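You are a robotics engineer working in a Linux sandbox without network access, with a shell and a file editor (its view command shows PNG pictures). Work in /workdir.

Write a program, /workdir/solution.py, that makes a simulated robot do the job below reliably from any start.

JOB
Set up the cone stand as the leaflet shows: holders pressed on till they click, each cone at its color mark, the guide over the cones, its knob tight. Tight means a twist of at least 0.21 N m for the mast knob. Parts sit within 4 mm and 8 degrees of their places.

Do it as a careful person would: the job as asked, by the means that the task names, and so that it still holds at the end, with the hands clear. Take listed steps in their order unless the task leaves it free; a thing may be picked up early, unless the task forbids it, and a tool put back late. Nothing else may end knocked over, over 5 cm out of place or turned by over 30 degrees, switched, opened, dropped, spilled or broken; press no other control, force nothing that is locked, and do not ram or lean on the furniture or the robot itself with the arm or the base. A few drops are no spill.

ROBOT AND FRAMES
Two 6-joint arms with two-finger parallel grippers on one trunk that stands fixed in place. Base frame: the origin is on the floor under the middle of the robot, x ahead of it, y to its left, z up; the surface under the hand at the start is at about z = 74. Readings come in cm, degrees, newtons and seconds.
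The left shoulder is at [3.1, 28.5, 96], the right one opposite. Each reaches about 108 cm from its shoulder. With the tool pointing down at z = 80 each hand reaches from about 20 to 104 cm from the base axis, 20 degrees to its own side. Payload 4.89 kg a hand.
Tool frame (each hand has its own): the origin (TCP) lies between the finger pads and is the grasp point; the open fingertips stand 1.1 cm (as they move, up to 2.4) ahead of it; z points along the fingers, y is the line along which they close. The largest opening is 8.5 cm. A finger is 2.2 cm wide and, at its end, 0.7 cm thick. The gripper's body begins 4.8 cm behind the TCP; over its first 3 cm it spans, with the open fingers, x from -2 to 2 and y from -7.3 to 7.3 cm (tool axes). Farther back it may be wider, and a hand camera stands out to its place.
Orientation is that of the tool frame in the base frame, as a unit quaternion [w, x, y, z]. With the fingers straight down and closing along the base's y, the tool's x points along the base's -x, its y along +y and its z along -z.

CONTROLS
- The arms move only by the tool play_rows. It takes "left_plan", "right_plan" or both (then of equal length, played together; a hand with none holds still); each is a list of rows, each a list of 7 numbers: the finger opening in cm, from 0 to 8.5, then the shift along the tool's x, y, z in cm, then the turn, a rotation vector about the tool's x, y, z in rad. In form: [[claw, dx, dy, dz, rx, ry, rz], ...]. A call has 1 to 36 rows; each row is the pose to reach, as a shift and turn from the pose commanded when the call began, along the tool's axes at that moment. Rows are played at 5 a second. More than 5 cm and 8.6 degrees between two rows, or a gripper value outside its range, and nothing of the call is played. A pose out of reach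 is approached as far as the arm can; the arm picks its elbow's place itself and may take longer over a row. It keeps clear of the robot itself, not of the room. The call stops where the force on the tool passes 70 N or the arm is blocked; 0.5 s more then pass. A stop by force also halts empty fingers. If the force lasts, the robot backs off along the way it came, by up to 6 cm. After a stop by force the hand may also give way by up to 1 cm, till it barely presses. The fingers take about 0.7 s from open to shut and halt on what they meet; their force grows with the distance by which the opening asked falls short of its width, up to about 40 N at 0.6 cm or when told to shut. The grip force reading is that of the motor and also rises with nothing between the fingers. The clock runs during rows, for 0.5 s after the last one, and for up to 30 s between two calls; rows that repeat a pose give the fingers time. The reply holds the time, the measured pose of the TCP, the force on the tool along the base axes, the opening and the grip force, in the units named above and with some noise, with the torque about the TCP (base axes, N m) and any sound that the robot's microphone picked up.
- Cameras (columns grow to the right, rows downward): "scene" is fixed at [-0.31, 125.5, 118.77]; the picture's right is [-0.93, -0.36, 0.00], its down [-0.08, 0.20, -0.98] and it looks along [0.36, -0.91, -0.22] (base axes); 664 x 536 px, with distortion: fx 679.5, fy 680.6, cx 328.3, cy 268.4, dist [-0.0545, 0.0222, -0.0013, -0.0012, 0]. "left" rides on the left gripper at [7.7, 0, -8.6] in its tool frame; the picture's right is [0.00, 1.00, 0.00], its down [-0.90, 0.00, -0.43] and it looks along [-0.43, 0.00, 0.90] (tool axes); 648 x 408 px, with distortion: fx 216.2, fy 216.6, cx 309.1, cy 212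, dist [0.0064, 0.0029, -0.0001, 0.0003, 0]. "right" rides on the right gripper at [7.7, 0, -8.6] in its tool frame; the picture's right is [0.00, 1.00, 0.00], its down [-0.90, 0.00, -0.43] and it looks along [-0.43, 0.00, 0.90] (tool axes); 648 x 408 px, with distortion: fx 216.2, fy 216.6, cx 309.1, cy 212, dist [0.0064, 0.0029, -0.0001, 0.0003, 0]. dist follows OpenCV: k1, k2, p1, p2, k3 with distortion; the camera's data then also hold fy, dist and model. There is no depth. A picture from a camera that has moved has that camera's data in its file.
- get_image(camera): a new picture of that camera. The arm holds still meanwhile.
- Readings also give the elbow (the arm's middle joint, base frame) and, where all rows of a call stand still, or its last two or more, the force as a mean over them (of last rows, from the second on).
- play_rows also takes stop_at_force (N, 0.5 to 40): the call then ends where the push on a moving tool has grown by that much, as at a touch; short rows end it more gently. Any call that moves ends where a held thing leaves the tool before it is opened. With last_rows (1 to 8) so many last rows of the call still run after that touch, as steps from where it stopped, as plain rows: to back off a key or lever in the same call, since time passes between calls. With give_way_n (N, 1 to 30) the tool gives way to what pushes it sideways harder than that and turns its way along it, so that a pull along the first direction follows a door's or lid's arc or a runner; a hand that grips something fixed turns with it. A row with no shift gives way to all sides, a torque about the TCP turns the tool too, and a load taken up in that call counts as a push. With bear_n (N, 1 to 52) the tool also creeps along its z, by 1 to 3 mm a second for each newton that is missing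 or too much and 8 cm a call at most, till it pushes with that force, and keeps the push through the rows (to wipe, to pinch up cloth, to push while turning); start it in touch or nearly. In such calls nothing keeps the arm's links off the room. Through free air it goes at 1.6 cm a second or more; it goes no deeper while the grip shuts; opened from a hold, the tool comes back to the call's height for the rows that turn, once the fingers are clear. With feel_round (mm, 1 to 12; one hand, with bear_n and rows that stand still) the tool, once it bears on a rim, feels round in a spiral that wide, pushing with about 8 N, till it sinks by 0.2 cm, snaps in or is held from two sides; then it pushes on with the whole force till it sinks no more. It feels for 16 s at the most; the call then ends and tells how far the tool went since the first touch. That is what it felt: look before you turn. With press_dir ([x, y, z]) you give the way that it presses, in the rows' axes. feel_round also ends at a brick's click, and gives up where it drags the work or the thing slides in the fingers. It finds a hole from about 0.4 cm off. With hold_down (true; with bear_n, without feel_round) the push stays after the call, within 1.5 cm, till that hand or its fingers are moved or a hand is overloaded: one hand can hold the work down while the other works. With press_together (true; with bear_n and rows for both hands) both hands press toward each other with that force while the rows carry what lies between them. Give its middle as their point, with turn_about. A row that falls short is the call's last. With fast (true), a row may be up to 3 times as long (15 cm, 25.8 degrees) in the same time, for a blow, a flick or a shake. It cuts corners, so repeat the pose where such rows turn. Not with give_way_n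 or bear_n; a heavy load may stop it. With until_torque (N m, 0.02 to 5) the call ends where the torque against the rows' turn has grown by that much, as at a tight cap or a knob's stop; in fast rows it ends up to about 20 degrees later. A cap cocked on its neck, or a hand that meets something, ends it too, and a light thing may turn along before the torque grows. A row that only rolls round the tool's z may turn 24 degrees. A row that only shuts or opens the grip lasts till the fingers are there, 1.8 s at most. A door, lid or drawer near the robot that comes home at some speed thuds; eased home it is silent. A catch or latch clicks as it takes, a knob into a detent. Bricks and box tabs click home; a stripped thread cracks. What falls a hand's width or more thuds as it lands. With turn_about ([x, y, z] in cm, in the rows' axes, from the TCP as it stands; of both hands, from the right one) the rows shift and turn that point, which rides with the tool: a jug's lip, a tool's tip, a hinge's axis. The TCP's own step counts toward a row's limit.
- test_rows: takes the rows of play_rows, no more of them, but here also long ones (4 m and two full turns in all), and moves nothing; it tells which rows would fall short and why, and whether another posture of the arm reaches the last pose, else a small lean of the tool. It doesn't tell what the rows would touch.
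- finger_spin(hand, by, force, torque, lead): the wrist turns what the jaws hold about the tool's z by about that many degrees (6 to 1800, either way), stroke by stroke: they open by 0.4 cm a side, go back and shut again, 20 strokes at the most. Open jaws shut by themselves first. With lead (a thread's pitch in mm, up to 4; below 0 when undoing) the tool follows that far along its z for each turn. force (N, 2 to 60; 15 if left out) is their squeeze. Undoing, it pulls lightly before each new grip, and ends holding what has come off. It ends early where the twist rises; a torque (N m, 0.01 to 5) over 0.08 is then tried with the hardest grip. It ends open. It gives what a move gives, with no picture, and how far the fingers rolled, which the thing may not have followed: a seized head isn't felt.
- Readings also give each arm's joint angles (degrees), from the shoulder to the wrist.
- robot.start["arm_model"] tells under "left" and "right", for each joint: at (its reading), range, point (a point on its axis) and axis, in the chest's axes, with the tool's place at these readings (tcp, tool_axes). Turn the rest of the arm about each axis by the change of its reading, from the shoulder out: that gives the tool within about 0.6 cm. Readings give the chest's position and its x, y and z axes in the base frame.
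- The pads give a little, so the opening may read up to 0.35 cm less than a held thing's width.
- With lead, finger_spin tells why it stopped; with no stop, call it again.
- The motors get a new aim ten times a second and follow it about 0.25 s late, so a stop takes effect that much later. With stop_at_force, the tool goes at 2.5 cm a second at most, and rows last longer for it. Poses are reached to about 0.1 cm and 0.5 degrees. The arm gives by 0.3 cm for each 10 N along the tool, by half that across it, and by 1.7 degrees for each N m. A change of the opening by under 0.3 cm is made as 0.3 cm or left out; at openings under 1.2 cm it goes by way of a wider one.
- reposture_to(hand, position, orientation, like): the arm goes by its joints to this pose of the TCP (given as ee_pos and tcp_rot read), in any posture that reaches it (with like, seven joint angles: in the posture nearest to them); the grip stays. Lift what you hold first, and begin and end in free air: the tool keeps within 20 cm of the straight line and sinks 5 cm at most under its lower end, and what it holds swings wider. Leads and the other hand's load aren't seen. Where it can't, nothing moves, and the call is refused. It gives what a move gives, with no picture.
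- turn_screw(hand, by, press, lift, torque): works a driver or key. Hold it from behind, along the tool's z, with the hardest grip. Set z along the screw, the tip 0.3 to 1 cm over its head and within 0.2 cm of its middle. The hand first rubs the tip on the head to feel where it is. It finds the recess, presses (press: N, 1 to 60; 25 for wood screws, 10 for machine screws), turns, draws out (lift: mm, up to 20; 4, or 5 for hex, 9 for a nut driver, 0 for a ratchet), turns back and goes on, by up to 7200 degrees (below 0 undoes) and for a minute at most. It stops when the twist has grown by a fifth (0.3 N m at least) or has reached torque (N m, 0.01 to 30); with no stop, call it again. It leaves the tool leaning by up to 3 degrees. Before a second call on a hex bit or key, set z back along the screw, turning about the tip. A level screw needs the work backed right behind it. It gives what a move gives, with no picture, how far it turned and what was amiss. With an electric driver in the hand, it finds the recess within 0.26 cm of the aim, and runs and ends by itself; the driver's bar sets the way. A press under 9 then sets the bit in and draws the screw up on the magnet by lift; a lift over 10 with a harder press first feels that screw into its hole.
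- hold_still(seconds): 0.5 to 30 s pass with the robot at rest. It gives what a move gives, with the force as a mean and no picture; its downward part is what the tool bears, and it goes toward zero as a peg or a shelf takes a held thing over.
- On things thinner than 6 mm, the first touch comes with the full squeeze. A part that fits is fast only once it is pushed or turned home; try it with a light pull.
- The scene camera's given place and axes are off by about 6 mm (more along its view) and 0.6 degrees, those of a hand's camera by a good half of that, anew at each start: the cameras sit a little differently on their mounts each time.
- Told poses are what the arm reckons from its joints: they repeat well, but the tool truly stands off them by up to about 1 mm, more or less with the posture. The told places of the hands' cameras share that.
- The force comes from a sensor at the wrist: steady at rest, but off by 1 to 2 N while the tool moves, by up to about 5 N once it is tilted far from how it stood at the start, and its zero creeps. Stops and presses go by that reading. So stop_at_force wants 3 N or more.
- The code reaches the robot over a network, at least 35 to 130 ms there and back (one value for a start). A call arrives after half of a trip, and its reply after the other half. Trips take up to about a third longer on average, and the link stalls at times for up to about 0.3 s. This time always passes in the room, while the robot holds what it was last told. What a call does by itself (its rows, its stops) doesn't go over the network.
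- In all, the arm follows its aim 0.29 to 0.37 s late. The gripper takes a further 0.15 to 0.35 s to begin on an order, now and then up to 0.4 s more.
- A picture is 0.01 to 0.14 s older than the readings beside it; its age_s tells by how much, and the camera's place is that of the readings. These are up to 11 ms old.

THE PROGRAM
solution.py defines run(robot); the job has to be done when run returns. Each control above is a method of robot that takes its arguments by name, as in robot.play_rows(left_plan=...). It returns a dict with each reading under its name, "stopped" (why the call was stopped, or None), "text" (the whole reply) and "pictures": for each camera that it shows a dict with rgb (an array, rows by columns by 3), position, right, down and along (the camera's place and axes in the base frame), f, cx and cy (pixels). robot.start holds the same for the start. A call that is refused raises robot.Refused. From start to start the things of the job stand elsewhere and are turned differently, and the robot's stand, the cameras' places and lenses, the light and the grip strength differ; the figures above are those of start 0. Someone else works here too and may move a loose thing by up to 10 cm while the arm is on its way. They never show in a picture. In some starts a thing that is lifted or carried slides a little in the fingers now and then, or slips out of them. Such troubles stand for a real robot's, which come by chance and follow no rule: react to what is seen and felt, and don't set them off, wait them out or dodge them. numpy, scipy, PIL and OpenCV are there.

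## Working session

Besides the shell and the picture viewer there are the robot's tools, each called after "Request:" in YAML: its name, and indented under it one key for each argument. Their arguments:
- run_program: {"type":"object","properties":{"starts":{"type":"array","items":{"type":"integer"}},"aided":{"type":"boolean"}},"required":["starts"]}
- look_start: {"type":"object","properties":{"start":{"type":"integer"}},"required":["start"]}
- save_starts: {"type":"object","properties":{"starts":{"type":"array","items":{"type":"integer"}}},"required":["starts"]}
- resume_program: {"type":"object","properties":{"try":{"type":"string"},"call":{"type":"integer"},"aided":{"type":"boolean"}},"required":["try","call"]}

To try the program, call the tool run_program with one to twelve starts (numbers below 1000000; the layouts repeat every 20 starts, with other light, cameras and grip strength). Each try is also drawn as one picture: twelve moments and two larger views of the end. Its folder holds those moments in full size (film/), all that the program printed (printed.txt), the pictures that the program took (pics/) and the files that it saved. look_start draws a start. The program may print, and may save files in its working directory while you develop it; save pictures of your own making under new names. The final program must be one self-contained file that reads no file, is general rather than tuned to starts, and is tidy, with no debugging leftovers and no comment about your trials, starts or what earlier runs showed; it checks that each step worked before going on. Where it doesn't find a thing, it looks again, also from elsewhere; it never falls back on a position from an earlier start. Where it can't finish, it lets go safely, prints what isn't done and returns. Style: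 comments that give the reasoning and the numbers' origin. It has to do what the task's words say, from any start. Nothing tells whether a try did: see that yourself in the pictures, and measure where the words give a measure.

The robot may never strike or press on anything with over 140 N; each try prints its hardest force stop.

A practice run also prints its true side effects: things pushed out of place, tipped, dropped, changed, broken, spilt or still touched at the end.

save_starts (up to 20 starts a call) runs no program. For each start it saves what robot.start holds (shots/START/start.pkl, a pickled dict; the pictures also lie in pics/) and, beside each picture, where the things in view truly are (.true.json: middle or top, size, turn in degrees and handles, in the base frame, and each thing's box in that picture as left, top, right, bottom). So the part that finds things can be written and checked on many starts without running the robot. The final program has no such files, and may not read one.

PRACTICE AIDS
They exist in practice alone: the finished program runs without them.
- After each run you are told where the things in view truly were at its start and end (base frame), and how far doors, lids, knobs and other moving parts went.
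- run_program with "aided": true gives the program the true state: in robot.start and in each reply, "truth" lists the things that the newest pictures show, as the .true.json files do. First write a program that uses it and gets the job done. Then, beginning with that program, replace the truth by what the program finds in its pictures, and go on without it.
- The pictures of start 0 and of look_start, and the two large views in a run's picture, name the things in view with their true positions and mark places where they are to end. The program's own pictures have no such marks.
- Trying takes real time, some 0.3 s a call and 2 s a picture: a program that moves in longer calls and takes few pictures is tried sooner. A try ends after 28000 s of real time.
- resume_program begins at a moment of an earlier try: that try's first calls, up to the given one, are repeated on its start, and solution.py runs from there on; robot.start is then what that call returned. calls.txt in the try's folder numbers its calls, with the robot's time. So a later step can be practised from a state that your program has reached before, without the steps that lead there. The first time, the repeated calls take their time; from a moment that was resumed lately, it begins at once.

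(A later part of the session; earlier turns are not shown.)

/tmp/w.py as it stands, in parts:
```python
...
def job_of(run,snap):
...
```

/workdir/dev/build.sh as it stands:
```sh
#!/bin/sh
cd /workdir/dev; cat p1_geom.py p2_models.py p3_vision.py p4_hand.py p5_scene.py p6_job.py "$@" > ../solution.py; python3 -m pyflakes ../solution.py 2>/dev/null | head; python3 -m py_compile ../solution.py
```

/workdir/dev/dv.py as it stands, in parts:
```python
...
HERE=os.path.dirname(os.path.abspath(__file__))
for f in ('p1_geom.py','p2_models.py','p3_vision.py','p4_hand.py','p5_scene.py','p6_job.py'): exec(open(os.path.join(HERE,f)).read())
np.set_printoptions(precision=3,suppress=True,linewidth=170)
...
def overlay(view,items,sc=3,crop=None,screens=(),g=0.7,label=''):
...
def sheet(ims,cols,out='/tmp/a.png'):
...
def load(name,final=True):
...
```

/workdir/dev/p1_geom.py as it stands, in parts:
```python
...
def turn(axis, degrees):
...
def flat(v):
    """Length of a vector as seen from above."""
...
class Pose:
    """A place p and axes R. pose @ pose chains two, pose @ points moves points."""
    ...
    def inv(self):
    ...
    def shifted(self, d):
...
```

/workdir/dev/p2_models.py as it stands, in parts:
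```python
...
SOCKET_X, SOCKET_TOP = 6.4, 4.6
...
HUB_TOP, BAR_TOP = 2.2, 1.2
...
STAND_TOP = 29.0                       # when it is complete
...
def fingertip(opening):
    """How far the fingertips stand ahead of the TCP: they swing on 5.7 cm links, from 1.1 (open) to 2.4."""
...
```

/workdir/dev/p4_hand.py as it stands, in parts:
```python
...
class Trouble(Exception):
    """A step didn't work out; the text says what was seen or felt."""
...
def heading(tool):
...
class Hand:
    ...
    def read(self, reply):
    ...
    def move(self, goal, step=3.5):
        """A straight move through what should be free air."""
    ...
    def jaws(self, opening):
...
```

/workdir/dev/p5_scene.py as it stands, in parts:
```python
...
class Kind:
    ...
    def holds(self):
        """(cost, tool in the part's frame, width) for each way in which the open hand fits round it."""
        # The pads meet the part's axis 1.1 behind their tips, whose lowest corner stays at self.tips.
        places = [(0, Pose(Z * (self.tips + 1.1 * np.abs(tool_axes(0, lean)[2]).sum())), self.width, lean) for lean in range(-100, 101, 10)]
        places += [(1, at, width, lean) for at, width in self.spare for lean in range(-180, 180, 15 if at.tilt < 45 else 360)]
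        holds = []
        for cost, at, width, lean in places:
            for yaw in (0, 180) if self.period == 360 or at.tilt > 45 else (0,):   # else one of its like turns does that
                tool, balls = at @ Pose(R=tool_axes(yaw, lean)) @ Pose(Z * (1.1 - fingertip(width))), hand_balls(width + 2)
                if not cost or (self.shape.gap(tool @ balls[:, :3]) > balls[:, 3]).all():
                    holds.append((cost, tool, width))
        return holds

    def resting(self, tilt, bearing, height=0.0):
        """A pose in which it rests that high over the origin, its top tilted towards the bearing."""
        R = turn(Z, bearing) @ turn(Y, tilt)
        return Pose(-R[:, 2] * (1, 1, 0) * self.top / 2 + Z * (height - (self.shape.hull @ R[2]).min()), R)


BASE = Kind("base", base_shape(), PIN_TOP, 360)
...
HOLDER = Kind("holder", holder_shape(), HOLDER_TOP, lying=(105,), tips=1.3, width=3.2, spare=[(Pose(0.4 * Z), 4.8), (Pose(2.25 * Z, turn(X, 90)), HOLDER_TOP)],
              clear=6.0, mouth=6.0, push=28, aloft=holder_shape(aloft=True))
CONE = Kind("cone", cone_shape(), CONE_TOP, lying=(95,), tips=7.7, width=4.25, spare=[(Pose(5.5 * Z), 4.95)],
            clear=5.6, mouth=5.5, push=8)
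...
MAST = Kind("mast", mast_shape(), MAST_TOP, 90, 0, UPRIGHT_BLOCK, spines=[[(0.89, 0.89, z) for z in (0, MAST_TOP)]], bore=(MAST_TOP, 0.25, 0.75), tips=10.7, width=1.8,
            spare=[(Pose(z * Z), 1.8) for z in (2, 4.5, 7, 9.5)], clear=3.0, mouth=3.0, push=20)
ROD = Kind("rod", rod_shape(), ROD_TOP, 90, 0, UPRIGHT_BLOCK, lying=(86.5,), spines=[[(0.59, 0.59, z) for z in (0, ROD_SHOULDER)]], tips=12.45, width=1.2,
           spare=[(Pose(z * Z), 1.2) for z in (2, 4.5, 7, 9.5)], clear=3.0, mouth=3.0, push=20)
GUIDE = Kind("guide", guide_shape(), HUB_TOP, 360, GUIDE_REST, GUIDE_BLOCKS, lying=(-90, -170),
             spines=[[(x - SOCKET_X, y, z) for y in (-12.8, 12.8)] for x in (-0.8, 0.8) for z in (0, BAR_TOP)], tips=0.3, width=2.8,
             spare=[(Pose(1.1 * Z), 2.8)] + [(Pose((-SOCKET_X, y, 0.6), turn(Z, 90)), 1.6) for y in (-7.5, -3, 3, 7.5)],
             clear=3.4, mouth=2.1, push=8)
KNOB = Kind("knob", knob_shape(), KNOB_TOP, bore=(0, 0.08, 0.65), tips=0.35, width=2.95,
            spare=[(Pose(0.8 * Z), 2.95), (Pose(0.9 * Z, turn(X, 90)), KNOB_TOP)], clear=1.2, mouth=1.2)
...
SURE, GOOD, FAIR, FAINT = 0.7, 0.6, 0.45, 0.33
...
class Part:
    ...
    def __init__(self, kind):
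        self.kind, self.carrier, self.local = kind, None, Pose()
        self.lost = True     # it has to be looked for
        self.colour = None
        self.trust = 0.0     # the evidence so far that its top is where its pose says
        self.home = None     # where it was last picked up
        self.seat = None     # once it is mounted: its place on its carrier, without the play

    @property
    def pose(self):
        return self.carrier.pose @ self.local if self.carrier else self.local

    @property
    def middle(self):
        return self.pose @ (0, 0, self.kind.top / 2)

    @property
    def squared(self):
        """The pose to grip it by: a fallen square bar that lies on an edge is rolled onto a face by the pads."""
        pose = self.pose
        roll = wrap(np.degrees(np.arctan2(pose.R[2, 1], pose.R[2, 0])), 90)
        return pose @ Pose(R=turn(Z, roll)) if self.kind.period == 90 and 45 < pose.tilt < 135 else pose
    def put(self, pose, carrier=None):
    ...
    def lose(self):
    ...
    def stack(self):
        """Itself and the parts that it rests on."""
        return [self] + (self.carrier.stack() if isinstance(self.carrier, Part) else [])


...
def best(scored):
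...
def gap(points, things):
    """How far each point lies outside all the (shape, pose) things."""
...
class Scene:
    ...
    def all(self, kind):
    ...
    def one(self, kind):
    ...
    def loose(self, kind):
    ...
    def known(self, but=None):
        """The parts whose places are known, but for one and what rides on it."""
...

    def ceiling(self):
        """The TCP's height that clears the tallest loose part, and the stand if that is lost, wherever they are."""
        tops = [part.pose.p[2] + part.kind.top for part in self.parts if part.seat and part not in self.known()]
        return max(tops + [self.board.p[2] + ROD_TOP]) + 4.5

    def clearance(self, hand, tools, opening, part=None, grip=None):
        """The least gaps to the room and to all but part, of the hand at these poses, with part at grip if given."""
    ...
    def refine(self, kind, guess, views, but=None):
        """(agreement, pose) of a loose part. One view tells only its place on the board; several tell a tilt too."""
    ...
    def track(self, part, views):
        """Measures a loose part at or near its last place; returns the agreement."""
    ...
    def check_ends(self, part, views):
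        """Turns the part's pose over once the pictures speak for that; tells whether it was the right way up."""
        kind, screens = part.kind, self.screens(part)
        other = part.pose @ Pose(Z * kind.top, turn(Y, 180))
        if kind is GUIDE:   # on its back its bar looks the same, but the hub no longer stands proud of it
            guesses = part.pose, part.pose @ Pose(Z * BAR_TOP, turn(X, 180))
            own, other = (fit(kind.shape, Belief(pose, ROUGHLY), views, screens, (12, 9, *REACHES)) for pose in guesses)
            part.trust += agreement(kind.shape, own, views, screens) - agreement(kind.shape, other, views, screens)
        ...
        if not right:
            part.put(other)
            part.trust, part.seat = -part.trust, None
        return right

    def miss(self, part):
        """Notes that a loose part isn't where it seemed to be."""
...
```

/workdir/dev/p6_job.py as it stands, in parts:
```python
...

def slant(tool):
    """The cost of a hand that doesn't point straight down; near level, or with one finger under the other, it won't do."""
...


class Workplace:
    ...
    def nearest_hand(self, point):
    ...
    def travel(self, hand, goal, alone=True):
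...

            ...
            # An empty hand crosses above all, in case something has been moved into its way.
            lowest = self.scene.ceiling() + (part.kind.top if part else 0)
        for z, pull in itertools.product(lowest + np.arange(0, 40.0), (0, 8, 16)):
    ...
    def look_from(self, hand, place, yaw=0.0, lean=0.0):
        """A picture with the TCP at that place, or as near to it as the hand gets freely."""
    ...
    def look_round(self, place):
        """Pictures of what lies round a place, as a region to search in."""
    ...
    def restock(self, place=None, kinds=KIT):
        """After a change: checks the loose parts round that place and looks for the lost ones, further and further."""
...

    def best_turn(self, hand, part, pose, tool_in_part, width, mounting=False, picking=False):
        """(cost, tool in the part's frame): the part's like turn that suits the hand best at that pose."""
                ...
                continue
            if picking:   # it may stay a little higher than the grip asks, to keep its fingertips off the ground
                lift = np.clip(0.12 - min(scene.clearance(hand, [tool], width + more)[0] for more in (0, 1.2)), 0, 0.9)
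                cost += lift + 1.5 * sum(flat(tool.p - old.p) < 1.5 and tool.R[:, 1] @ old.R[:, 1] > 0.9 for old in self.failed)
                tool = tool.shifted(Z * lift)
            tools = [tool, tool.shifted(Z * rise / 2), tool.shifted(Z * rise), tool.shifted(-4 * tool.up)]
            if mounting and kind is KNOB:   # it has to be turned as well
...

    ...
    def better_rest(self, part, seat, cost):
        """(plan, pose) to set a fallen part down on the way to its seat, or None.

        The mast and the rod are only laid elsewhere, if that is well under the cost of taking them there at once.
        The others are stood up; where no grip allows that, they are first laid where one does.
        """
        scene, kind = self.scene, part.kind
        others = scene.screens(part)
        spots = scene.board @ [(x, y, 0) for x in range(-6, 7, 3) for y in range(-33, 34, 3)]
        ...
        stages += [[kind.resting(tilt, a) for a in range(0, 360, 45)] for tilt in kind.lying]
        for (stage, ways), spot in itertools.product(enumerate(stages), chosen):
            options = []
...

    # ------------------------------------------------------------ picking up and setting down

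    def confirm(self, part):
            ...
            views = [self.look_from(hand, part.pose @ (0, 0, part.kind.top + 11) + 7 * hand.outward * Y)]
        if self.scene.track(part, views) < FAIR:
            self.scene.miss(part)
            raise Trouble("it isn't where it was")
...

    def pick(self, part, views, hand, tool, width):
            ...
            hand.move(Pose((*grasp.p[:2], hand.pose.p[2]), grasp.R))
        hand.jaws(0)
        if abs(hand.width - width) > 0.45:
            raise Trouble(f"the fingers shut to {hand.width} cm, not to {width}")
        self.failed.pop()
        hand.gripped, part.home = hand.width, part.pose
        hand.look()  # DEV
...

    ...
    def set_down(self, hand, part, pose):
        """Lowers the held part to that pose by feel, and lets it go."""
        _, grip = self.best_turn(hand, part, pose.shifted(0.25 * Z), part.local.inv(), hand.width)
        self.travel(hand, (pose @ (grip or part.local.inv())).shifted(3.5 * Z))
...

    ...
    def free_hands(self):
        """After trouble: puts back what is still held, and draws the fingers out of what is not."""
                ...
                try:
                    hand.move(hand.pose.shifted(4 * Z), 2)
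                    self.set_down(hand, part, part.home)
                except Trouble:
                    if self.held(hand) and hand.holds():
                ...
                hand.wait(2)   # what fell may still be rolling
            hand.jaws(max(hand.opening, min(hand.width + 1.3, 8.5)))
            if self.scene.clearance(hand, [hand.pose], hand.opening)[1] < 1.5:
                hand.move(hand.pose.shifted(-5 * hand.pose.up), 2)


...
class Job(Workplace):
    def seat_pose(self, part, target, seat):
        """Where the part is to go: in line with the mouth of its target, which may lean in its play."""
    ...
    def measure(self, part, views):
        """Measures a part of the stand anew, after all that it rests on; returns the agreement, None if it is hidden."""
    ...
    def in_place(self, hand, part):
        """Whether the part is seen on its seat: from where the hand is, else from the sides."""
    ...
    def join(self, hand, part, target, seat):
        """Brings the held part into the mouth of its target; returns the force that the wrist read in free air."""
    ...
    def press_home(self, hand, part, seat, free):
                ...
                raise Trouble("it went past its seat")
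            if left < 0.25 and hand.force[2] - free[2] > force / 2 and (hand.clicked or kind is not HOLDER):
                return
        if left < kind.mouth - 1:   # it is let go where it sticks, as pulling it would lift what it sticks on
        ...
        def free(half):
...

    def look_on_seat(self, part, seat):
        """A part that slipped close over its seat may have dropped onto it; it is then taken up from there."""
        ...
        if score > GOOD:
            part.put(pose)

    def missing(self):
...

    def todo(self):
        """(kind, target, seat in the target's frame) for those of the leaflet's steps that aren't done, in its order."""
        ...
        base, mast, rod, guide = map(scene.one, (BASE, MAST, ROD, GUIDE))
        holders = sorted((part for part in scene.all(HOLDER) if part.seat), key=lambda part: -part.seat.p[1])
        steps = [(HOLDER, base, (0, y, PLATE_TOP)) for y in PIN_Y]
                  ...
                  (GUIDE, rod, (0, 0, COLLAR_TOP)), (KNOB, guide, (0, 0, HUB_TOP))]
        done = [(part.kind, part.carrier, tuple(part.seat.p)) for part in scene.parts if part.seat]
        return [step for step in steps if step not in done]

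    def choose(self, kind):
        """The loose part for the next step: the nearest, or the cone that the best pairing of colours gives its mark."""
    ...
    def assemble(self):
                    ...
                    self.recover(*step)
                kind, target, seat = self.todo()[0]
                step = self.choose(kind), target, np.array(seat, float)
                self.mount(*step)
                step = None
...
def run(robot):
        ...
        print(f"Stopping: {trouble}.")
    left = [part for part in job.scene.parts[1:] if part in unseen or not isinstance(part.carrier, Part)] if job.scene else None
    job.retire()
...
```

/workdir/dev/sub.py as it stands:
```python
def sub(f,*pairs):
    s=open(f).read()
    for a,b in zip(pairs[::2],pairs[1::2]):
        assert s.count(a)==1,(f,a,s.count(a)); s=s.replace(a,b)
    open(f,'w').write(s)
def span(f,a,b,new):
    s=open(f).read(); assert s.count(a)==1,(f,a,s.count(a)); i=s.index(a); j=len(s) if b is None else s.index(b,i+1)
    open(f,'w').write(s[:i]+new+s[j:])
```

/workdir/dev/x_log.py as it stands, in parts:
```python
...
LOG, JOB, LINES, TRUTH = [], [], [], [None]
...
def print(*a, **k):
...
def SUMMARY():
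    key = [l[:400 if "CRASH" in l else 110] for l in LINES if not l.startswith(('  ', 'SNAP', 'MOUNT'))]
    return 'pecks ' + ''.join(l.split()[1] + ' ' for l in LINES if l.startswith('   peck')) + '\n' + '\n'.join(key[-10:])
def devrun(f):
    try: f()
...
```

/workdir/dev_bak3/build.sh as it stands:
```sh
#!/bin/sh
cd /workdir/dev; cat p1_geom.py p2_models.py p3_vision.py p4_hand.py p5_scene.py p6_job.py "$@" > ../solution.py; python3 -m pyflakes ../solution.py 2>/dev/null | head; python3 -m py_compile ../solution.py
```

```bash
cd /workdir/dev && python3 - <<'E'
from sub import *
sub('p5_scene.py','''    def ceiling(self):
        """The TCP's height that clears the tallest loose part, and the stand if that is lost, wherever they are."""
        tops = [part.pose.p[2] + part.kind.top for part in self.parts if part.seat and part not in self.known()]
''','''    def ceiling(self, always=False):
        """The TCP's height that clears the tallest loose part, and on the stand what is lost (or always), wherever they are."""
        tops = [part.pose.p[2] + part.kind.top for part in self.parts if part.seat and (always or part not in self.known())]
''',
'''        self.seat = None     # once it is mounted: its place on its carrier, without the play
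''','''        self.seat = None     # while it is, or may be, on the stand: its place on its carrier, without the play
''',
'''    @property
    def squared(self):''','''    @property
    def mounted(self):
        return isinstance(self.carrier, Part)

    @property
    def squared(self):''',
"(self.carrier.stack() if isinstance(self.carrier, Part) else [])","(self.carrier.stack() if self.mounted else [])",
'''        part.put(pose)
        part.trust = 0.15''','''        part.put(pose)
        part.seat, part.trust = None, 0.15''',
"part.trust, part.seat = -part.trust, None","part.trust = -part.trust",
'''             spare=[(Pose(1.1 * Z), 2.8)] + [(Pose((-SOCKET_X, y, 0.6), turn(Z, 90)), 1.6) for y in (-7.5, -3, 3, 7.5)],''',
'''             spare=[(Pose(1.1 * Z), 2.8)] + [(Pose((-SOCKET_X, y, 0.6), R), width) for y in (-11, -7, -3, 3, 7, 11)
                                             for R, width in ((turn(Z, 90), 1.6), (turn(X, 90), BAR_TOP))],''',
'''        places += [(1, at, width, lean) for at, width in self.spare for lean in range(-180, 180, 15 if at.tilt < 45 else 360)]
''','''        for at, width in self.spare:   # a round part that is gripped by its faces is the same from every side
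            step = 15 if at.tilt < 45 else 30 if self.period else 360
            places += [(1, at, width, lean) for lean in range(-180, 180, step)]
''')
span('p6_job.py','''            if picking:   # it may stay''','''            tools = [tool, tool.shifted(Z * rise / 2)''','''            if picking:
                lift = self.least_lift(hand, part, pose, tool, width)
                cost += lift + 1.5 * sum(flat(tool.p - old.p) < 1.5 and tool.R[:, 1] @ old.R[:, 1] > 0.9 for old in self.failed)
                tool = tool.shifted(Z * lift)
''')
sub('p6_job.py','''    def best_turn(self''','''    def least_lift(self, hand, part, pose, tool, width):
        """How much higher than the grip asks the hand has to stay, to keep its fingertips off what lies below."""
        lift = 0.0
        while lift < 1.5:
            raised = tool.shifted(Z * lift)
            lack = 0.12 - min(min(self.scene.clearance(hand, [raised], width + more, part)) for more in (0, 1.2))
            if lack < 0.01:
                tips = pose.inv() @ raised @ [(0, 0, fingertip(width) - 0.5)]   # the pads' last half cm must hold it
                return lift if part.kind.shape.gap(tips)[0] < 0 else 0.0
            lift += max(lack, 0.15)
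        return 0.0

    def best_turn(self''',
'''            lowest = self.scene.ceiling() + (part.kind.top if part else 0)''','''            lowest = self.scene.ceiling(always=True) + (part.kind.top if part else 0)''',
'''        if self.scene.track(part, views) < FAIR:
            self.scene.miss(part)''','''        if self.scene.track(part, views) < (FAINT if len(views) > 1 else FAIR):
            self.scene.miss(part)''',
'''        _, grip = self.best_turn(hand, part, pose.shifted(0.25 * Z), part''','''        _, grip = self.best_turn(hand, part, pose.shifted(2 * HOVER), part''',
'''                try:
                    hand.move(hand.pose.shifted(4 * Z), 2)
''','''                try:
                    self.failed.append(part.home @ part.local.inv())
                    hand.move(hand.pose.shifted(4 * Z), 2)
''',
'''            hand.jaws(max(hand.opening, min(hand.width + 1.3, 8.5)))
            if self.scene.clearance(hand, [hand.pose], hand.opening)[1] < 1.5:
''','''            shut = hand.opening == 0
            hand.jaws(max(hand.opening, min(hand.width + 1.3, 8.5)))
            if shut or self.scene.clearance(hand, [hand.pose], hand.opening)[1] < 1.5:
''',
'''            if left < 0.25 and hand.force[2] - free[2] > force / 2 and (hand.clicked or kind is not HOLDER):
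''','''            if hand.clicked if kind is HOLDER else left < 0.25 and hand.force[2] - free[2] > force / 2:
''',
'''        holders = sorted((part for part in scene.all(HOLDER) if part.seat)''','''        holders = sorted((part for part in scene.all(HOLDER) if part.mounted)''',
'''for part in scene.parts if part.seat]
        return [step''','''for part in scene.parts if part.mounted]
        return [step''',
'''not isinstance(part.carrier, Part)]''','''not part.mounted]''',
'''def slant(tool):''','''HOVER = 0.4 * Z   # a part may be let go this far over the board, if the fingertips touch first


def slant(tool):''')
span('p6_job.py','''        """(plan, pose) to set a fallen part down''','''        scene, kind = self.scene, part.kind
        others''','''        """(plan, pose) to set a fallen part down on the way to its seat, or None.

        The mast and the rod are only laid elsewhere, if that is well under the cost of taking them there at once.
        The others are stood up; where no grip allows that, they are first laid where one does. As a last resort
        a part is lifted out as it lies, and left to settle in the open.
        """
''')
span('p6_job.py','''        for (stage, ways), spot in itertools''','''    # ------------------------------------------------------------ picking up''','''        stages += [[kind.lowered(turn(Z, a) @ part.squared.R) for a in range(0, 360, 45)]] if cost == np.inf else []
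        for (stage, ways), spot in itertools.product(enumerate(stages), chosen):
            options = []
            for pose in (way.shifted(spot) for way in ways):
                plan = self.plan(part, part.squared, pose.shifted(HOVER)) if gap(pose @ kind.shape.hull, others).min() > 1 else [np.inf]
                if plan[0] < np.inf and stage > len(kind.lying):
                    options.append((-plan[0], plan, pose))
                elif plan[0] < np.inf:
                    goals = [way.shifted(spot + HOVER) for way in stages[stage - 1]] if stage else []
                    then = min([self.plan(part, pose, goal)[0] + 3 for goal in goals] or [self.plan(part, pose, seat, True)[0]])
                    options += [(-plan[0] - 2 * then, plan, pose)] if then < cost - 1.5 else []
            if options:
                return best(options)[1:]
        return None

''')
span('p5_scene.py','    def resting(self','\n\nBASE =','''    def lowered(self, R, height=0.0):
        """The pose with these axes in which its middle is over the origin and its lowest point that high."""
        return Pose(-R[:, 2] * (1, 1, 0) * self.top / 2 + Z * (height - (self.shape.hull @ R[2]).min()), R)

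    def resting(self, tilt, bearing, height=0.0):
        """The same with its top tilted towards the bearing."""
        return self.lowered(turn(Z, bearing) @ turn(Y, tilt), height)
''')
span('p6_job.py','    def look_on_seat(','    def todo(','''    def look_on_seat(self, part, target, seat):
        """A part that was lost close over its seat may have dropped onto it, or be stuck on its way there."""
        scene, kind, pose = self.scene, part.kind, self.seat_pose(part, target, seat)
        _, _, views = self.look_round(pose.p)
        guesses = (pose.shifted(Z * height) for height in np.arange(0, kind.mouth + 1))
        score, seen = best(scene.refine(kind, guess, views) for guess in guesses)
        print("   on seat", round(score, 2), seen.p - pose.p)  # DEV
        if score > GOOD:
            part.put(seen)
            home = scene.check_ends(part, views) and np.linalg.norm(seen.p - pose.p) < 0.35 and kind not in (HOLDER, KNOB)
            part.put(part.pose, target if home else None)
        if not part.mounted:
            part.seat = None

    def missing(self):
        """Looks over the stand; returns the parts that should sit loosely on it and aren't seen there."""
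        scene, base = self.scene, self.scene.one(BASE)
        hand, parts = self.nearest_hand(base.middle), [part for kind in (CONE, MAST, ROD, GUIDE) for part in scene.all(kind) if part.mounted]
        if not parts:
            return []
        for _ in range(2):
            if base.lost:
                self.restock(base.middle, [BASE])
            views = [self.look_from(hand, base.pose @ (-8, y, STAND_TOP + 3)) for y in (14, -14)]
            if (self.measure(base, views) or 0) > FAIR:
                return [part for part in parts if (self.measure(part, views) or 0) < GOOD and not self.in_place(hand, part)]
            base.lose()
        raise Trouble("the stand isn't where it was")

    def recover(self, part, target, seat):
        """After trouble with a part: frees the hands and finds out where everything is now."""
        self.free_hands()
        if part.lost and flat(part.pose.p - self.seat_pose(part, target, seat).p) < 7:
            part.seat = Pose(seat)
        for other in self.missing():
            other.lose()
        if part.lost and part.seat and target in self.scene.known():
            self.look_on_seat(part, target, seat)
        base = self.scene.one(BASE)
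        self.restock((base if base.lost else part).middle)

''')
sub('p6_job.py','''                kind, target, seat = self.todo()[0]
                step = self.choose(kind), target, np.array(seat, float)
''','''                kind, target, seat = self.todo()[0]
                step = self.choose(kind), target, np.array(seat, float)
''')
E
cat > /tmp/g2.py <<'E'
exec(open('/tmp/w.py').read())
def show(hand,tool): return f'{hand.side} tilt {180-tool.tilt:.0f} head {heading(tool):.0f} at {tool.p}'
for a in sys.argv[1:]:
    run,snap,name=a.split(':'); job=job_of(run,snap); sc=job.scene; t=time.time()
    kind,target,seat=job.todo()[0]; part=min(sc.loose(kind),key=lambda p:-p.pose.tilt); part.lost=False
    seat=job.seat_pose(part,target,np.array(seat,float)); cost,hand,tool,w=job.plan(part,part.squared,seat,True); print(a,'direct',round(cost,2),hand and show(hand,part.squared@tool),w,round(time.time()-t))
    if cost>9 or part.pose.tilt>40:
        d=job.better_rest(part,seat,cost); print('  detour',d and (round(d[0][0],2),show(d[0][1],part.squared@d[0][2]),d[0][3],d[0][2].p,d[1].p,d[1].tilt),round(time.time()-t))
E
(python3 /tmp/g2.py 033_start9:677:guide > /tmp/o1 2>&1 & python3 /tmp/g2.py 033_start15:950:guide 033_start15:494:mast > /tmp/o2 2>&1; wait; cat /tmp/o1 /tmp/o2)
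```

```text
033_start9:677:guide direct inf None None 0
  detour (np.float64(5.84), 'left tilt 36 head -2 at [57.208 -4.984 78.37 ]', 2.8, array([ 1.069, -0.   , -0.963]), array([61.569, 28.245, 82.117]), np.float64(89.99999999999999)) 18
033_start15:950:guide direct inf None None 0
  detour (np.float64(2.89), 'right tilt 0 head 104 at [83.94  -9.144 85.62 ]', 1.2, array([ -7.7, -11. ,   0.6]), array([64.017, 36.353, 76.374]), np.float64(90.16058648162748)) 6
033_start15:494:mast direct inf None None 0
  detour (np.float64(3.57), 'right tilt 32 head 162 at [89.685 -8.464 82.07 ]', 1.8, array([1.292, 0.   , 4.5  ]), array([ 60.737, -22.263,  75.901]), np.float64(89.99999999999999)) 30
```

```bash
cd /workdir/dev && python3 - <<'E'
from sub import *
sub('p6_job.py','''                hand.jaws(0)
            turned +=''','''                hand.jaws(0)
                if abs(hand.width - KNOB.width) > 0.5:
                    knob.lose()
                    raise Trouble("it has come off the rod")
            turned +=''')
sub('x_log.py',"key = [l[:400 if \"CRASH\" in l else 110] for l in LINES if not l.startswith(('  ', 'SNAP', 'MOUNT'))]",
"key = [l[:400 if \"CRASH\" in l else 90].replace('Trouble with the ', '') for l in LINES if not l.startswith(('  ', 'SNAP', 'MOUNT'))]\n    key = [k + (f' x{n}' if n > 1 else '') for k, n in ((k, len(list(g))) for k, g in itertools.groupby(key))]",
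"'\\n'.join(key[-10:])","' | '.join(key[-18:]) + f' cpu {time.process_time():.0f}'")
E
./build.sh x_log.py x_drop.py
```

```text
(no output)
```

Request:
run_program:
  starts: [17,9]
  aided: true

```text
start 17: the program ran to its end; ended at 1784 s after 1101 calls; force stops 0; side effects: none; picture: runs/034_start17/film.png
truly, at the start (base frame, cm): cone stand base middle [68.4, 11.0, 78.7], turned -90.0 degrees; thread cone middle [70.4, 48.8, 80.6], turned 25.0 degrees; thread cone middle [50.9, 34.7, 80.6], turned -105.0 degrees; thread cone middle [69.6, 37.9, 80.6], turned -59.0 degrees; thread cone middle [54.3, 48.0, 80.6], turned -76.0 degrees; lower mast middle [72.5, -11.0, 81.9], turned -90.0 degrees; mast rod middle [72.5, -19.0, 82.7], turned -90.0 degrees; thread guide middle [52.8, 10.9, 77.0], turned -90.0 degrees; cone holder middle [48.9, -15.3, 77.1], turned -11.0 degrees; cone holder middle [47.4, -30.2, 77.1], turned 177.0 degrees; cone holder middle [62.6, -12.8, 77.1], turned -167.0 degrees; cone holder middle [64.4, -29.5, 77.1], turned 178.0 degrees; mast knob middle [54.4, -7.6, 75.8], turned 90.0 degrees; cone stand board middle [61.8, 11.0, 75.6], turned -90.0 degrees
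truly, at the end (base frame, cm): cone stand base middle [68.4, 11.0, 78.7], turned -90.0 degrees; thread cone middle [66.6, 22.2, 82.7], turned 28.0 degrees; thread cone middle [66.6, 14.7, 82.7], turned -72.0 degrees; thread cone middle [66.6, 7.3, 82.7], turned -107.0 degrees; thread cone middle [66.6, -0.1, 82.7], turned -121.0 degrees; lower mast middle [72.8, 11.0, 83.5], turned -180.0 degrees; mast rod middle [72.4, 11.0, 95.3], turned 0.0 degrees; thread guide middle [69.3, 11.0, 100.7], turned -91.0 degrees; cone holder middle [66.6, 14.7, 78.7], turned -55.0 degrees; cone holder middle [66.6, -0.2, 78.7], turned 148.0 degrees; cone holder middle [66.5, 22.2, 78.7], turned 172.0 degrees; cone holder middle [66.6, 7.3, 78.7], turned 149.0 degrees; mast knob middle [72.1, 10.9, 102.8], turned 104.0 degrees
pecks 0 0 0 0 0 0 0 0 0 0 1 2 3 4 5 6 7 8 9 10 11 12 13 14 15 16 17 18 19 20 21 22 23 24 25 26 27 28 0 0 
holder: DROPPED at [58. -1. 82.]. | cone: stopped in row 6 (left hand): the held thing left the tool. | cone: stopped in row 7 (left hand): the held thing left the tool. | cone: DROPPED at [47. 31. 98.]. | mast: DROPPED at [73. -6. 92.]. | rod: DROPPED at [ 73.  -5. 101.]. | guide: DROPPED at [56.  9. 93.]. | knob: DROPPED at [ 54.   2. 101.]. | The stand is set up. cpu 277

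start 9: the program ran to its end; ended at 2122 s after 1217 calls; force stops 0; side effects: none; picture: runs/034_start9/film.png
truly, at the start (base frame, cm): cone stand base middle [72.5, -1.6, 78.7], turned -91.0 degrees; thread cone middle [75.5, 30.2, 80.6], turned 176.0 degrees; thread cone middle [52.3, 21.4, 80.6], turned -43.0 degrees; thread cone middle [73.6, 18.7, 80.6], turned 91.0 degrees; thread cone middle [64.6, 36.7, 80.6], turned -81.0 degrees; lower mast middle [76.0, -23.7, 81.9], turned -91.0 degrees; mast rod middle [75.9, -31.7, 82.7], turned -91.0 degrees; thread guide middle [56.9, -1.3, 77.0], turned -91.0 degrees; cone holder middle [55.4, -28.3, 77.1], turned 89.0 degrees; cone holder middle [52.4, -36.0, 77.1], turned 168.0 degrees; cone holder middle [62.0, -33.4, 77.1], turned -102.0 degrees; cone holder middle [72.8, -42.5, 77.1], turned 23.0 degrees; mast knob middle [60.3, -22.1, 75.8], turned 16.0 degrees; cone stand board middle [65.9, -1.5, 75.6], turned -91.0 degrees
truly, at the end (base frame, cm): cone stand base middle [72.5, -1.6, 78.7], turned -92.0 degrees; thread cone middle [71.0, 9.7, 82.7], turned 176.0 degrees; thread cone middle [70.9, 2.2, 82.7], turned -13.0 degrees; thread cone middle [70.6, -5.3, 82.7], turned 136.0 degrees; thread cone middle [70.4, -12.7, 82.7], turned -30.0 degrees; lower mast middle [76.9, -1.6, 83.5], turned -92.0 degrees; mast rod middle [76.5, -1.6, 95.3], turned 178.0 degrees; thread guide middle [73.4, -1.5, 100.7], turned -93.0 degrees; cone holder middle [71.0, 9.7, 78.7], turned 85.0 degrees; cone holder middle [70.6, -5.3, 78.7], turned -155.0 degrees; cone holder middle [70.8, 2.2, 78.7], turned -73.0 degrees; cone holder middle [70.3, -12.8, 78.7], turned 39.0 degrees
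pecks 0 0 0 0 0 0 0 0 0 0 0 0 1 2 3 4 
holder: DROPPED at [55. -9. 84.]. | cone: DROPPED at [65. 37. 99.]. | mast: DROPPED at [77. -9. 93.]. | mast: it lies otherwise than it seemed from afar. x3 | rod: DROPPED at [ 77.  -6. 107.]. | guide: DROPPED at [ 53. -12.  88.]. | guide: the stand isn't where it was. | knob: DROPPED at [ 55. -17.  94.]. | knob: the stand isn't where it was. | The stand is set up. cpu 512
```

```bash
cd /workdir/runs/034_start17 && awk '/rod: DROPPED/{f=1} /MOUNT guide/{f=0} f' dev.txt | grep -v "^   turn\|measure base\|measure cone\|measure holder\|ends" | cut -c1-175 | awk '!/peck/ || NR%3==0' | head -40; echo; cd ../034_start9; awk '/mast: DROPPED/{f=1} /MOUNT rod/{f=0} f' dev.txt | grep  "mast\|plan" | grep -v "SNAP\|MOUNT\|take_st" | cut -c1-130 | head -32; grep -B6 "stand isn't" dev.txt | cut -c1-150; grep "^   turn" dev.txt | tail -3; tail -12 dev.txt | cut -c1-150
```

```text
Trouble with the rod: DROPPED at [ 73.  -5. 101.].
SNAP free_hands  call 574 cpu 144
   measure mast 0.81 moved [-0.018 -0.024 -0.007] top [72.938 10.969 90.429] yaw 0.3 tilt 0.3 136
   track base 0.73 [66.627 10.931 74.865] 0.4 0.2 140
   stock rod 3 0.65 [76.293 -5.921 75.551] -102 91 [0.59 0.52 0.62 0.58 0.38 0.39 0.47 0.45 0.44 0.59 0.65 0.43 0.44 0.43 0.43 0.38 0.36] 140
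   truth rod off [-0.1 -0.  -0.1] tilt 91 at [78.5, 1.6, 75.5]
   take_stock ['rod'] True 18 s
SNAP mount rod call 603 cpu 166
MOUNT rod [76.293 -5.921 75.551]
   track rod 0.7 [76.356 -6.007 75.481] -110.7 91.3 143
   plan inf (array([50.901, 43.279, 75.446]), 86)
   pick rod left heading 74 lean 90 tool tilt 1
   track rod 0.69 [76.332 -6.027 75.666] -110.7 92.2 143
   track rod 0.79 [76.347 -6.026 75.67 ] -110.8 92.2 145
   grip rod 0 0.72 pad [ 0.007 -0.003  0.011] foot [0.007 0.009 0.009] rot [-0.02   0.02   0.162] w 1.19 147
   grip rod 0.1 0.81 pad [-0.058 -0.006  0.117] foot [-0.079  0.008  0.236] rot [ 0.011 -1.522  0.173] w 1.19 147
   track rod 0.69 [50.893 43.287 75.471] -179.0 86.7 150
   plan 2.84 False
   pick rod left heading 0 lean 60 tool tilt 27
   track rod 0.7 [50.858 43.291 75.506] -178.5 86.9 150
   track rod 0.75 [50.831 43.315 75.51 ] -178.0 86.5 152
   grip rod 0 0.75 pad [0.013 0.006 0.012] foot [0.011 0.038 0.017] rot [ 0.044 -0.022  0.18 ] w 1.19 156
   grip rod 0.1 0.78 pad [-0.07   0.005  0.216] foot [0.023 0.051 0.058] rot [0.038 0.754 0.242] w 1.19 156
   measure mast 0.87 moved [0.019 0.009 0.006] top [72.975 11.012 90.454] yaw 0.3 tilt 0.2 156
   peck 2 sunk -0.11 off [0.057 0.151] [ 3.5 -0.2  4.9] stop
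   grip rod 0 0.75 pad [-0.002  0.001  0.017] foot [-0.012  0.011  0.033] rot [ 0.015 -0.079  0.06 ] w 1.19 159
   grip rod 0.1 0.79 pad [-0.099 -0.001  0.241] foot [-0.011  0.022  0.093] rot [0.008 0.704 0.116] w 1.19 159
   measure mast 0.89 moved [-0.002 -0.002 -0.002] top [72.978 11.011 90.452] yaw 0.3 tilt 0.2 159
   peck 5 sunk -0.14 off [-0.082 -0.066] [ 2.9 -0.8  3.8] stop
   grip rod 0 0.76 pad [ 0.002 -0.004  0.012] foot [-0.002  0.006  0.019] rot [-0.008 -0.032  0.044] w 1.19 162
   grip rod 0.1 0.82 pad [-0.123 -0.006  0.277] foot [-0.037  0.009  0.133] rot [-0.013  0.685  0.063] w 1.19 162
   measure mast 0.9 moved [ 0.022 -0.006 -0.001] top [72.963 11.03  90.45 ] yaw 0.6 tilt 0.4 162
   peck 8 sunk -0.14 off [0.201 0.168] [ 3.4 -0.5  4.7] stop
   peck 11 sunk -0.12 off [-0.179  0.258] [ 3.4 -0.7  4. ] stop
   grip rod 0 0.59 pad [-0.005  0.003  0.003] foot [-0.006 -0.003  0.005] rot [ 0.045 -0.009 -0.006] w 1.19 165
   grip rod 0.1 0.8 pad [-0.082 -0.006  0.919] foot [0.191 0.006 0.449] rot [0.007 2.226 0.058] w 1.19 165
   measure mast 0.9 moved [-0.031  0.027  0.003] top [72.958 11.025 90.453] yaw 0.3 tilt 0.2 165
   peck 14 sunk 0.13 off [-0.239 -0.123] [ 3.4 -0.3  3.1] stop
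   grip rod 0 0.76 pad [ 0.    -0.002 -0.001] foot [ 0.002 -0.001 -0.003] rot [-0.005  0.012  0.003] w 1.19 168
   grip rod 0.1 0.79 pad [ 0.179 -0.003 -0.106] foot [ 0.117  0.001 -0.009] rot [ 0.015 -0.458  0.027] w 1.19 168

Trouble with the mast: DROPPED at [77. -9. 93.].
   stock mast 1 0.7 [ 76.954 -14.803  76.38 ] -144 96 [0.7  0.68 0.64 0.61 0.48 0.47 0.49 0.43 0.35] 109
   truth mast off [ 0. -0. -0.] tilt 96 at [82.8, -11.0, 75.7]
   track mast 0.74 [ 77.003 -14.82   76.473] -144.0 96.1 112
   plan inf (array([55.517, 23.318, 75.794]), 90)
   pick mast right heading 33 lean 100 tool tilt 4
   track mast 0.74 [ 76.978 -14.789  76.43 ] -143.2 96.1 112
Trouble with the mast: it lies otherwise than it seemed from afar.
   track mast 0.72 [88.673 -7.274 74.911] -150.6 84.1 119
   track mast 0.73 [88.717 -7.255 74.885] -151.1 84.0 122
   plan inf (array([67.467, 28.268, 75.794]), 90)
   pick mast right heading 33 lean 90 tool tilt 6
   track mast 0.68 [88.715 -7.243 74.885] -151.3 84.0 122
Trouble with the mast: it lies otherwise than it seemed from afar.
   track mast 0.74 [ 76.976 -14.816  76.417] -143.6 96.2 129
   track mast 0.71 [88.675 -7.27  74.918] -151.0 84.0 132
   plan inf (array([67.467, 28.268, 75.794]), 90)
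   pick mast right heading 33 lean 90 tool tilt 6
   track mast 0.71 [88.681 -7.264 74.918] -150.9 84.0 132
   track mast 0.8 [88.68  -7.26  74.924] -151.2 83.5 134
Trouble with the mast: it lies otherwise than it seemed from afar.
   track mast 0.76 [ 77.    -14.783  76.348] -143.9 95.9 140
   track mast 0.75 [ 77.001 -14.8    76.351] -143.4 96.0 143
   plan inf (array([55.517, 23.318, 75.794]), 90)
   pick mast right heading 33 lean 100 tool tilt 4
   track mast 0.74 [ 77.003 -14.791  76.327] -143.8 95.9 143
   track mast 0.82 [ 76.868 -14.823  76.335] -143.8 95.5 145
   grip mast 0 0.86 pad [ 0.002  0.013 -0.002] foot [ 0.001  0.035 -0.006] rot [0.109 0.02  0.085] w 1.8 147
   grip mast 0.1 0.88 pad [-0.     0.011 -0.003] foot [-0.018  0.053 -0.102] rot [0.083 0.484 0.19 ] w 1.8 147
   track mast 0.77 [55.64  23.389 75.744] -135.6 89.9 150
   plan 3.77 False
   pick mast left heading 45 lean 40 tool tilt 50
   ends guide 0.33 190
   grip guide 0 0.12 pad [0.    0.003 0.001] foot [-0.072  0.129 -0.001] rot [ 0.013 -0.001 -0.659] w 1.64 194
   grip guide 0.1 0.28 pad [0.085 0.01  0.343] foot [0.003 0.144 0.249] rot [ 0.037 -0.465 -0.7  ] w 1.64 194
   measure base 0.57 moved [ 0.081  0.065 -0.019] top [70.869 -1.518 82.466] yaw -1.0 tilt 0.1 194
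   measure mast 0.36 moved [0.11  0.026 0.006] top [77.132 -1.449 90.453] yaw -2.0 tilt 0.9 194
   measure rod 0.32 moved [ 0.052 -0.005  0.011] top [ 77.163  -1.56  103.003] yaw -4.2 tilt 0.3 194
Trouble with the guide: the stand isn't where it was.
--
   grip knob 0 0.78 pad [-0.002  0.011  0.   ] foot [-0.002  0.012  0.   ] rot [-0.028  0.01   0.001] w 2.88 242
   grip knob 0.1 0.78 pad [ 0.003  0.015 -0.005] foot [ 0.024  0.015 -0.005] rot [-0.014  0.821 -0.01 ] w 2.88 242
   measure base 0.65 moved [-0.046 -0.017 -0.007] top [70.781 -1.532 82.475] yaw -1.7 tilt 0.0 242
   measure mast 0.71 moved [-0.05  -0.018  0.003] top [76.804 -1.666 90.47 ] yaw -0.2 tilt 1.2 242
   measure rod 0.74 moved [-0.036 -0.033  0.006] top [ 76.209  -1.493 103.013] yaw -1.5 tilt 2.3 242
   measure guide 0.46 moved [-0.083  0.136  0.015] top [ 76.294  -1.597 101.824] yaw -1.6 tilt 7.4 242
Trouble with the knob: the stand isn't where it was.
   turn 46 0.255 2.96 [ 3.9  1.3 -0.6] 8 False 2192 tip 0.66
   turn 43 0.275 2.96 [ 3.4  1.2 -0.3] 8 False 2196 tip 0.65
   turn 39 0.332 2.96 [ 3.8  2.4 -0.5] 8 False 2200 tip 0.67
   measure base 0.83 moved [-0.001  0.     0.003] top [70.8   -1.547 82.472] yaw -1.6 tilt 0.1 273
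   measure mast 0.88 moved [ 0.    -0.002  0.001] top [76.841 -1.66  90.455] yaw -1.8 tilt 1.0 273
   measure base 0.84 moved [ 0.038  0.036 -0.005] top [70.839 -1.51  82.467] yaw -1.5 tilt 0.1 274
   measure mast 0.91 moved [ 0.078  0.047 -0.002] top [77.098 -1.496 90.45 ] yaw -2.2 tilt 0.7 274
   measure base 0.66 moved [-0.065 -0.018 -0.003] top [70.773 -1.529 82.464] yaw -1.5 tilt 0.1 276
   measure mast 0.72 moved [-0.009 -0.045  0.001] top [76.814 -1.628 90.444] yaw -4.2 tilt 1.3 276
   measure rod 0.63 moved [-0.045 -0.111 -0.002] top [ 76.186  -1.523 102.979] yaw -3.2 tilt 2.5 276
   measure base 0.83 moved [ 0.029 -0.018  0.003] top [70.803 -1.546 82.467] yaw -1.6 tilt 0.1 273
   measure mast 0.88 moved [-0.069 -0.002  0.001] top [76.84  -1.661 90.45 ] yaw -1.8 tilt 1.1 273
   measure guide 0.64 moved [0.021 0.103 0.024] top [ 76.258  -1.562 101.823] yaw -2.8 tilt 1.6 273
SNAP free_hands  call 1213 cpu 512
The stand is set up.
```

```bash
cd /workdir/runs/034_start9; awk '/mast: DROPPED/{f=1} /MOUNT rod/{f=0} f' dev.txt | grep  "ends" | awk '{printf "%s %s %s %s; ",$2,$3,$4,$5}'; echo;  awk '/guide: DROPPED/{f=1} f' dev.txt | grep  "guide\|plan\|peck\|press\|Trouble" | grep -v "SNAP\|MOUNT\|take_st" | cut -c1-140 | head -48;  cat > /tmp/g3.py <<'E'
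exec(open('/tmp/w.py').read())
V=load('034_start9'); 
ims=[]
for n in (191,194,241,242):
    v=V[n]; P={k:p for k,p,h in v.parts}
    ims.append(overlay(v,[(GUIDE.shape,P['guide'])],1,None,label=str(n)))
sheet(ims,2)
E
python3 /tmp/g3.py
```

```text
False 0.25 0.01 106; False 0.22 0.01 111; False 0.28 0.01 112; False 0.32 0.0 111; False 0.33 -0.0 112; True 0.41 0.01 117; True 0.32 0.02 120; True 0.13 -0.01 123; True 0.3 -0.0 120; False 0.33 -0.0 127; True 0.45 0.02 130; True 0.22 0.01 133; True 0.42 0.02 130; True 0.07 -0.12 134; False 0.24 0.12 138; False 0.35 0.11 141; False 0.34 0.1 141; 
Trouble with the guide: DROPPED at [ 53. -12.  88.].
   stock guide 0 0.88 [59.819 -1.522 75.894] -1 0 [0.88 0.54 0.53 0.53 0.5 ] 187
   ends guide 0.12 187
   truth guide off [ 2.9 -0.1 -0. ] tilt 0 at [56.9, -1.4, 77.0]
   track guide 0.91 [59.817 -1.513 75.9  ] -1.5 0.0 188
   ends guide 0.24 188
   plan 2.01 False
   pick guide right heading 89 lean 0 tool tilt 0
   track guide 0.9 [59.818 -1.515 75.904] -1.5 0.0 188
   ends guide 0.33 188
   track guide 0.85 [59.803 -1.518 75.905] -1.5 0.0 190
   ends guide 0.33 190
   grip guide 0 0.12 pad [0.    0.003 0.001] foot [-0.072  0.129 -0.001] rot [ 0.013 -0.001 -0.659] w 1.64 194
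   grip guide 0.1 0.28 pad [0.085 0.01  0.343] foot [0.003 0.144 0.249] rot [ 0.037 -0.465 -0.7  ] w 1.64 194
Trouble with the guide: the stand isn't where it was.
   grip guide 0 0.14 pad [ 0.    0.01 -0.  ] foot [-0.022  0.049  0.   ] rot [ 0.     0.001 -0.206] w 1.6 195
   grip guide 0.1 0.51 pad [-0.24   0.012  0.64 ] foot [-0.164 -0.007  1.275] rot [0.043 3.344 0.095] w 1.6 195
   track guide 0.79 [59.89  -1.276 75.888] -2.2 0.0 199
   ends guide 0.45 199
   track guide 0.89 [59.87  -1.265 75.88 ] -2.2 0.0 208
   ends guide 0.57 208
   track guide 0.91 [59.878 -1.276 75.888] -2.2 0.0 209
   ends guide 0.69 209
   plan 2.06 False
   pick guide right heading -92 lean 0 tool tilt 0
   track guide 0.88 [59.897 -1.26  75.901] -2.1 0.0 209
   ends guide 0.84 209
   track guide 0.85 [59.94  -1.286 75.888] -2.2 0.0 211
   ends guide 0.93 211
   grip guide 0 0.68 pad [0.011 0.013 0.002] foot [-0.016  0.057  0.019] rot [ 0.128 -0.015  0.237] w 1.6 215
   grip guide 0.1 0.72 pad [-0.021  0.022 -0.224] foot [-0.072  0.068  0.147] rot [ 0.014 -1.925  0.239] w 1.6 215
   peck 0 sunk 0.77 off [0.04  0.072] [0.9 0.5 3.2] None
   press 8 left [-0.018  0.155 -0.457] [0.7 0.8 3.3] False
   measure guide 0.35 moved [-0.039  0.092 -0.005] top [ 76.36   -1.548 101.788] yaw -2.5 tilt 2.2 216
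   measure guide 0.33 moved [ 0.001 -0.018  0.015] top [ 76.269  -1.498 101.788] yaw -2.9 tilt 3.4 218
   measure guide 0.51 moved [ 0.141 -0.029  0.004] top [ 76.319  -1.612 101.781] yaw -2.3 tilt 4.7 220
   plan 1.49 False
Trouble with the knob: DROPPED at [ 55. -17.  94.].
   measure guide 0.19 moved [-0.22  -0.68   0.003] top [ 76.277  -2.357 101.788] yaw -6.1 tilt 4.3 226
   measure guide 0.22 moved [-0.036 -0.109 -0.008] top [ 77.182  -1.192 101.778] yaw -7.5 tilt 0.7 227
   measure guide 0.38 moved [-0.448 -0.365 -0.008] top [ 76.293  -1.611 101.771] yaw -2.6 tilt 4.5 229
   measure guide 0.54 moved [0.423 0.431 0.018] top [ 76.308  -1.585 101.765] yaw -2.2 tilt 5.9 231
   plan 1.52 False
   measure guide 0.46 moved [-0.083  0.136  0.015] top [ 76.294  -1.597 101.824] yaw -1.6 tilt 7.4 242
Trouble with the knob: the stand isn't where it was.
   measure guide 0.25 moved [-0.163 -0.245 -0.011] top [ 76.301  -1.911 101.813] yaw -4.7 tilt 4.5 249
   measure guide 0.55 moved [-0.316  0.079 -0.005] top [ 76.256  -1.475 101.813] yaw -1.4 tilt 2.3 253
   measure guide 0.45 moved [0.148 0.069 0.008] top [ 76.246  -1.483 101.811] yaw -1.4 tilt 3.8 255
```

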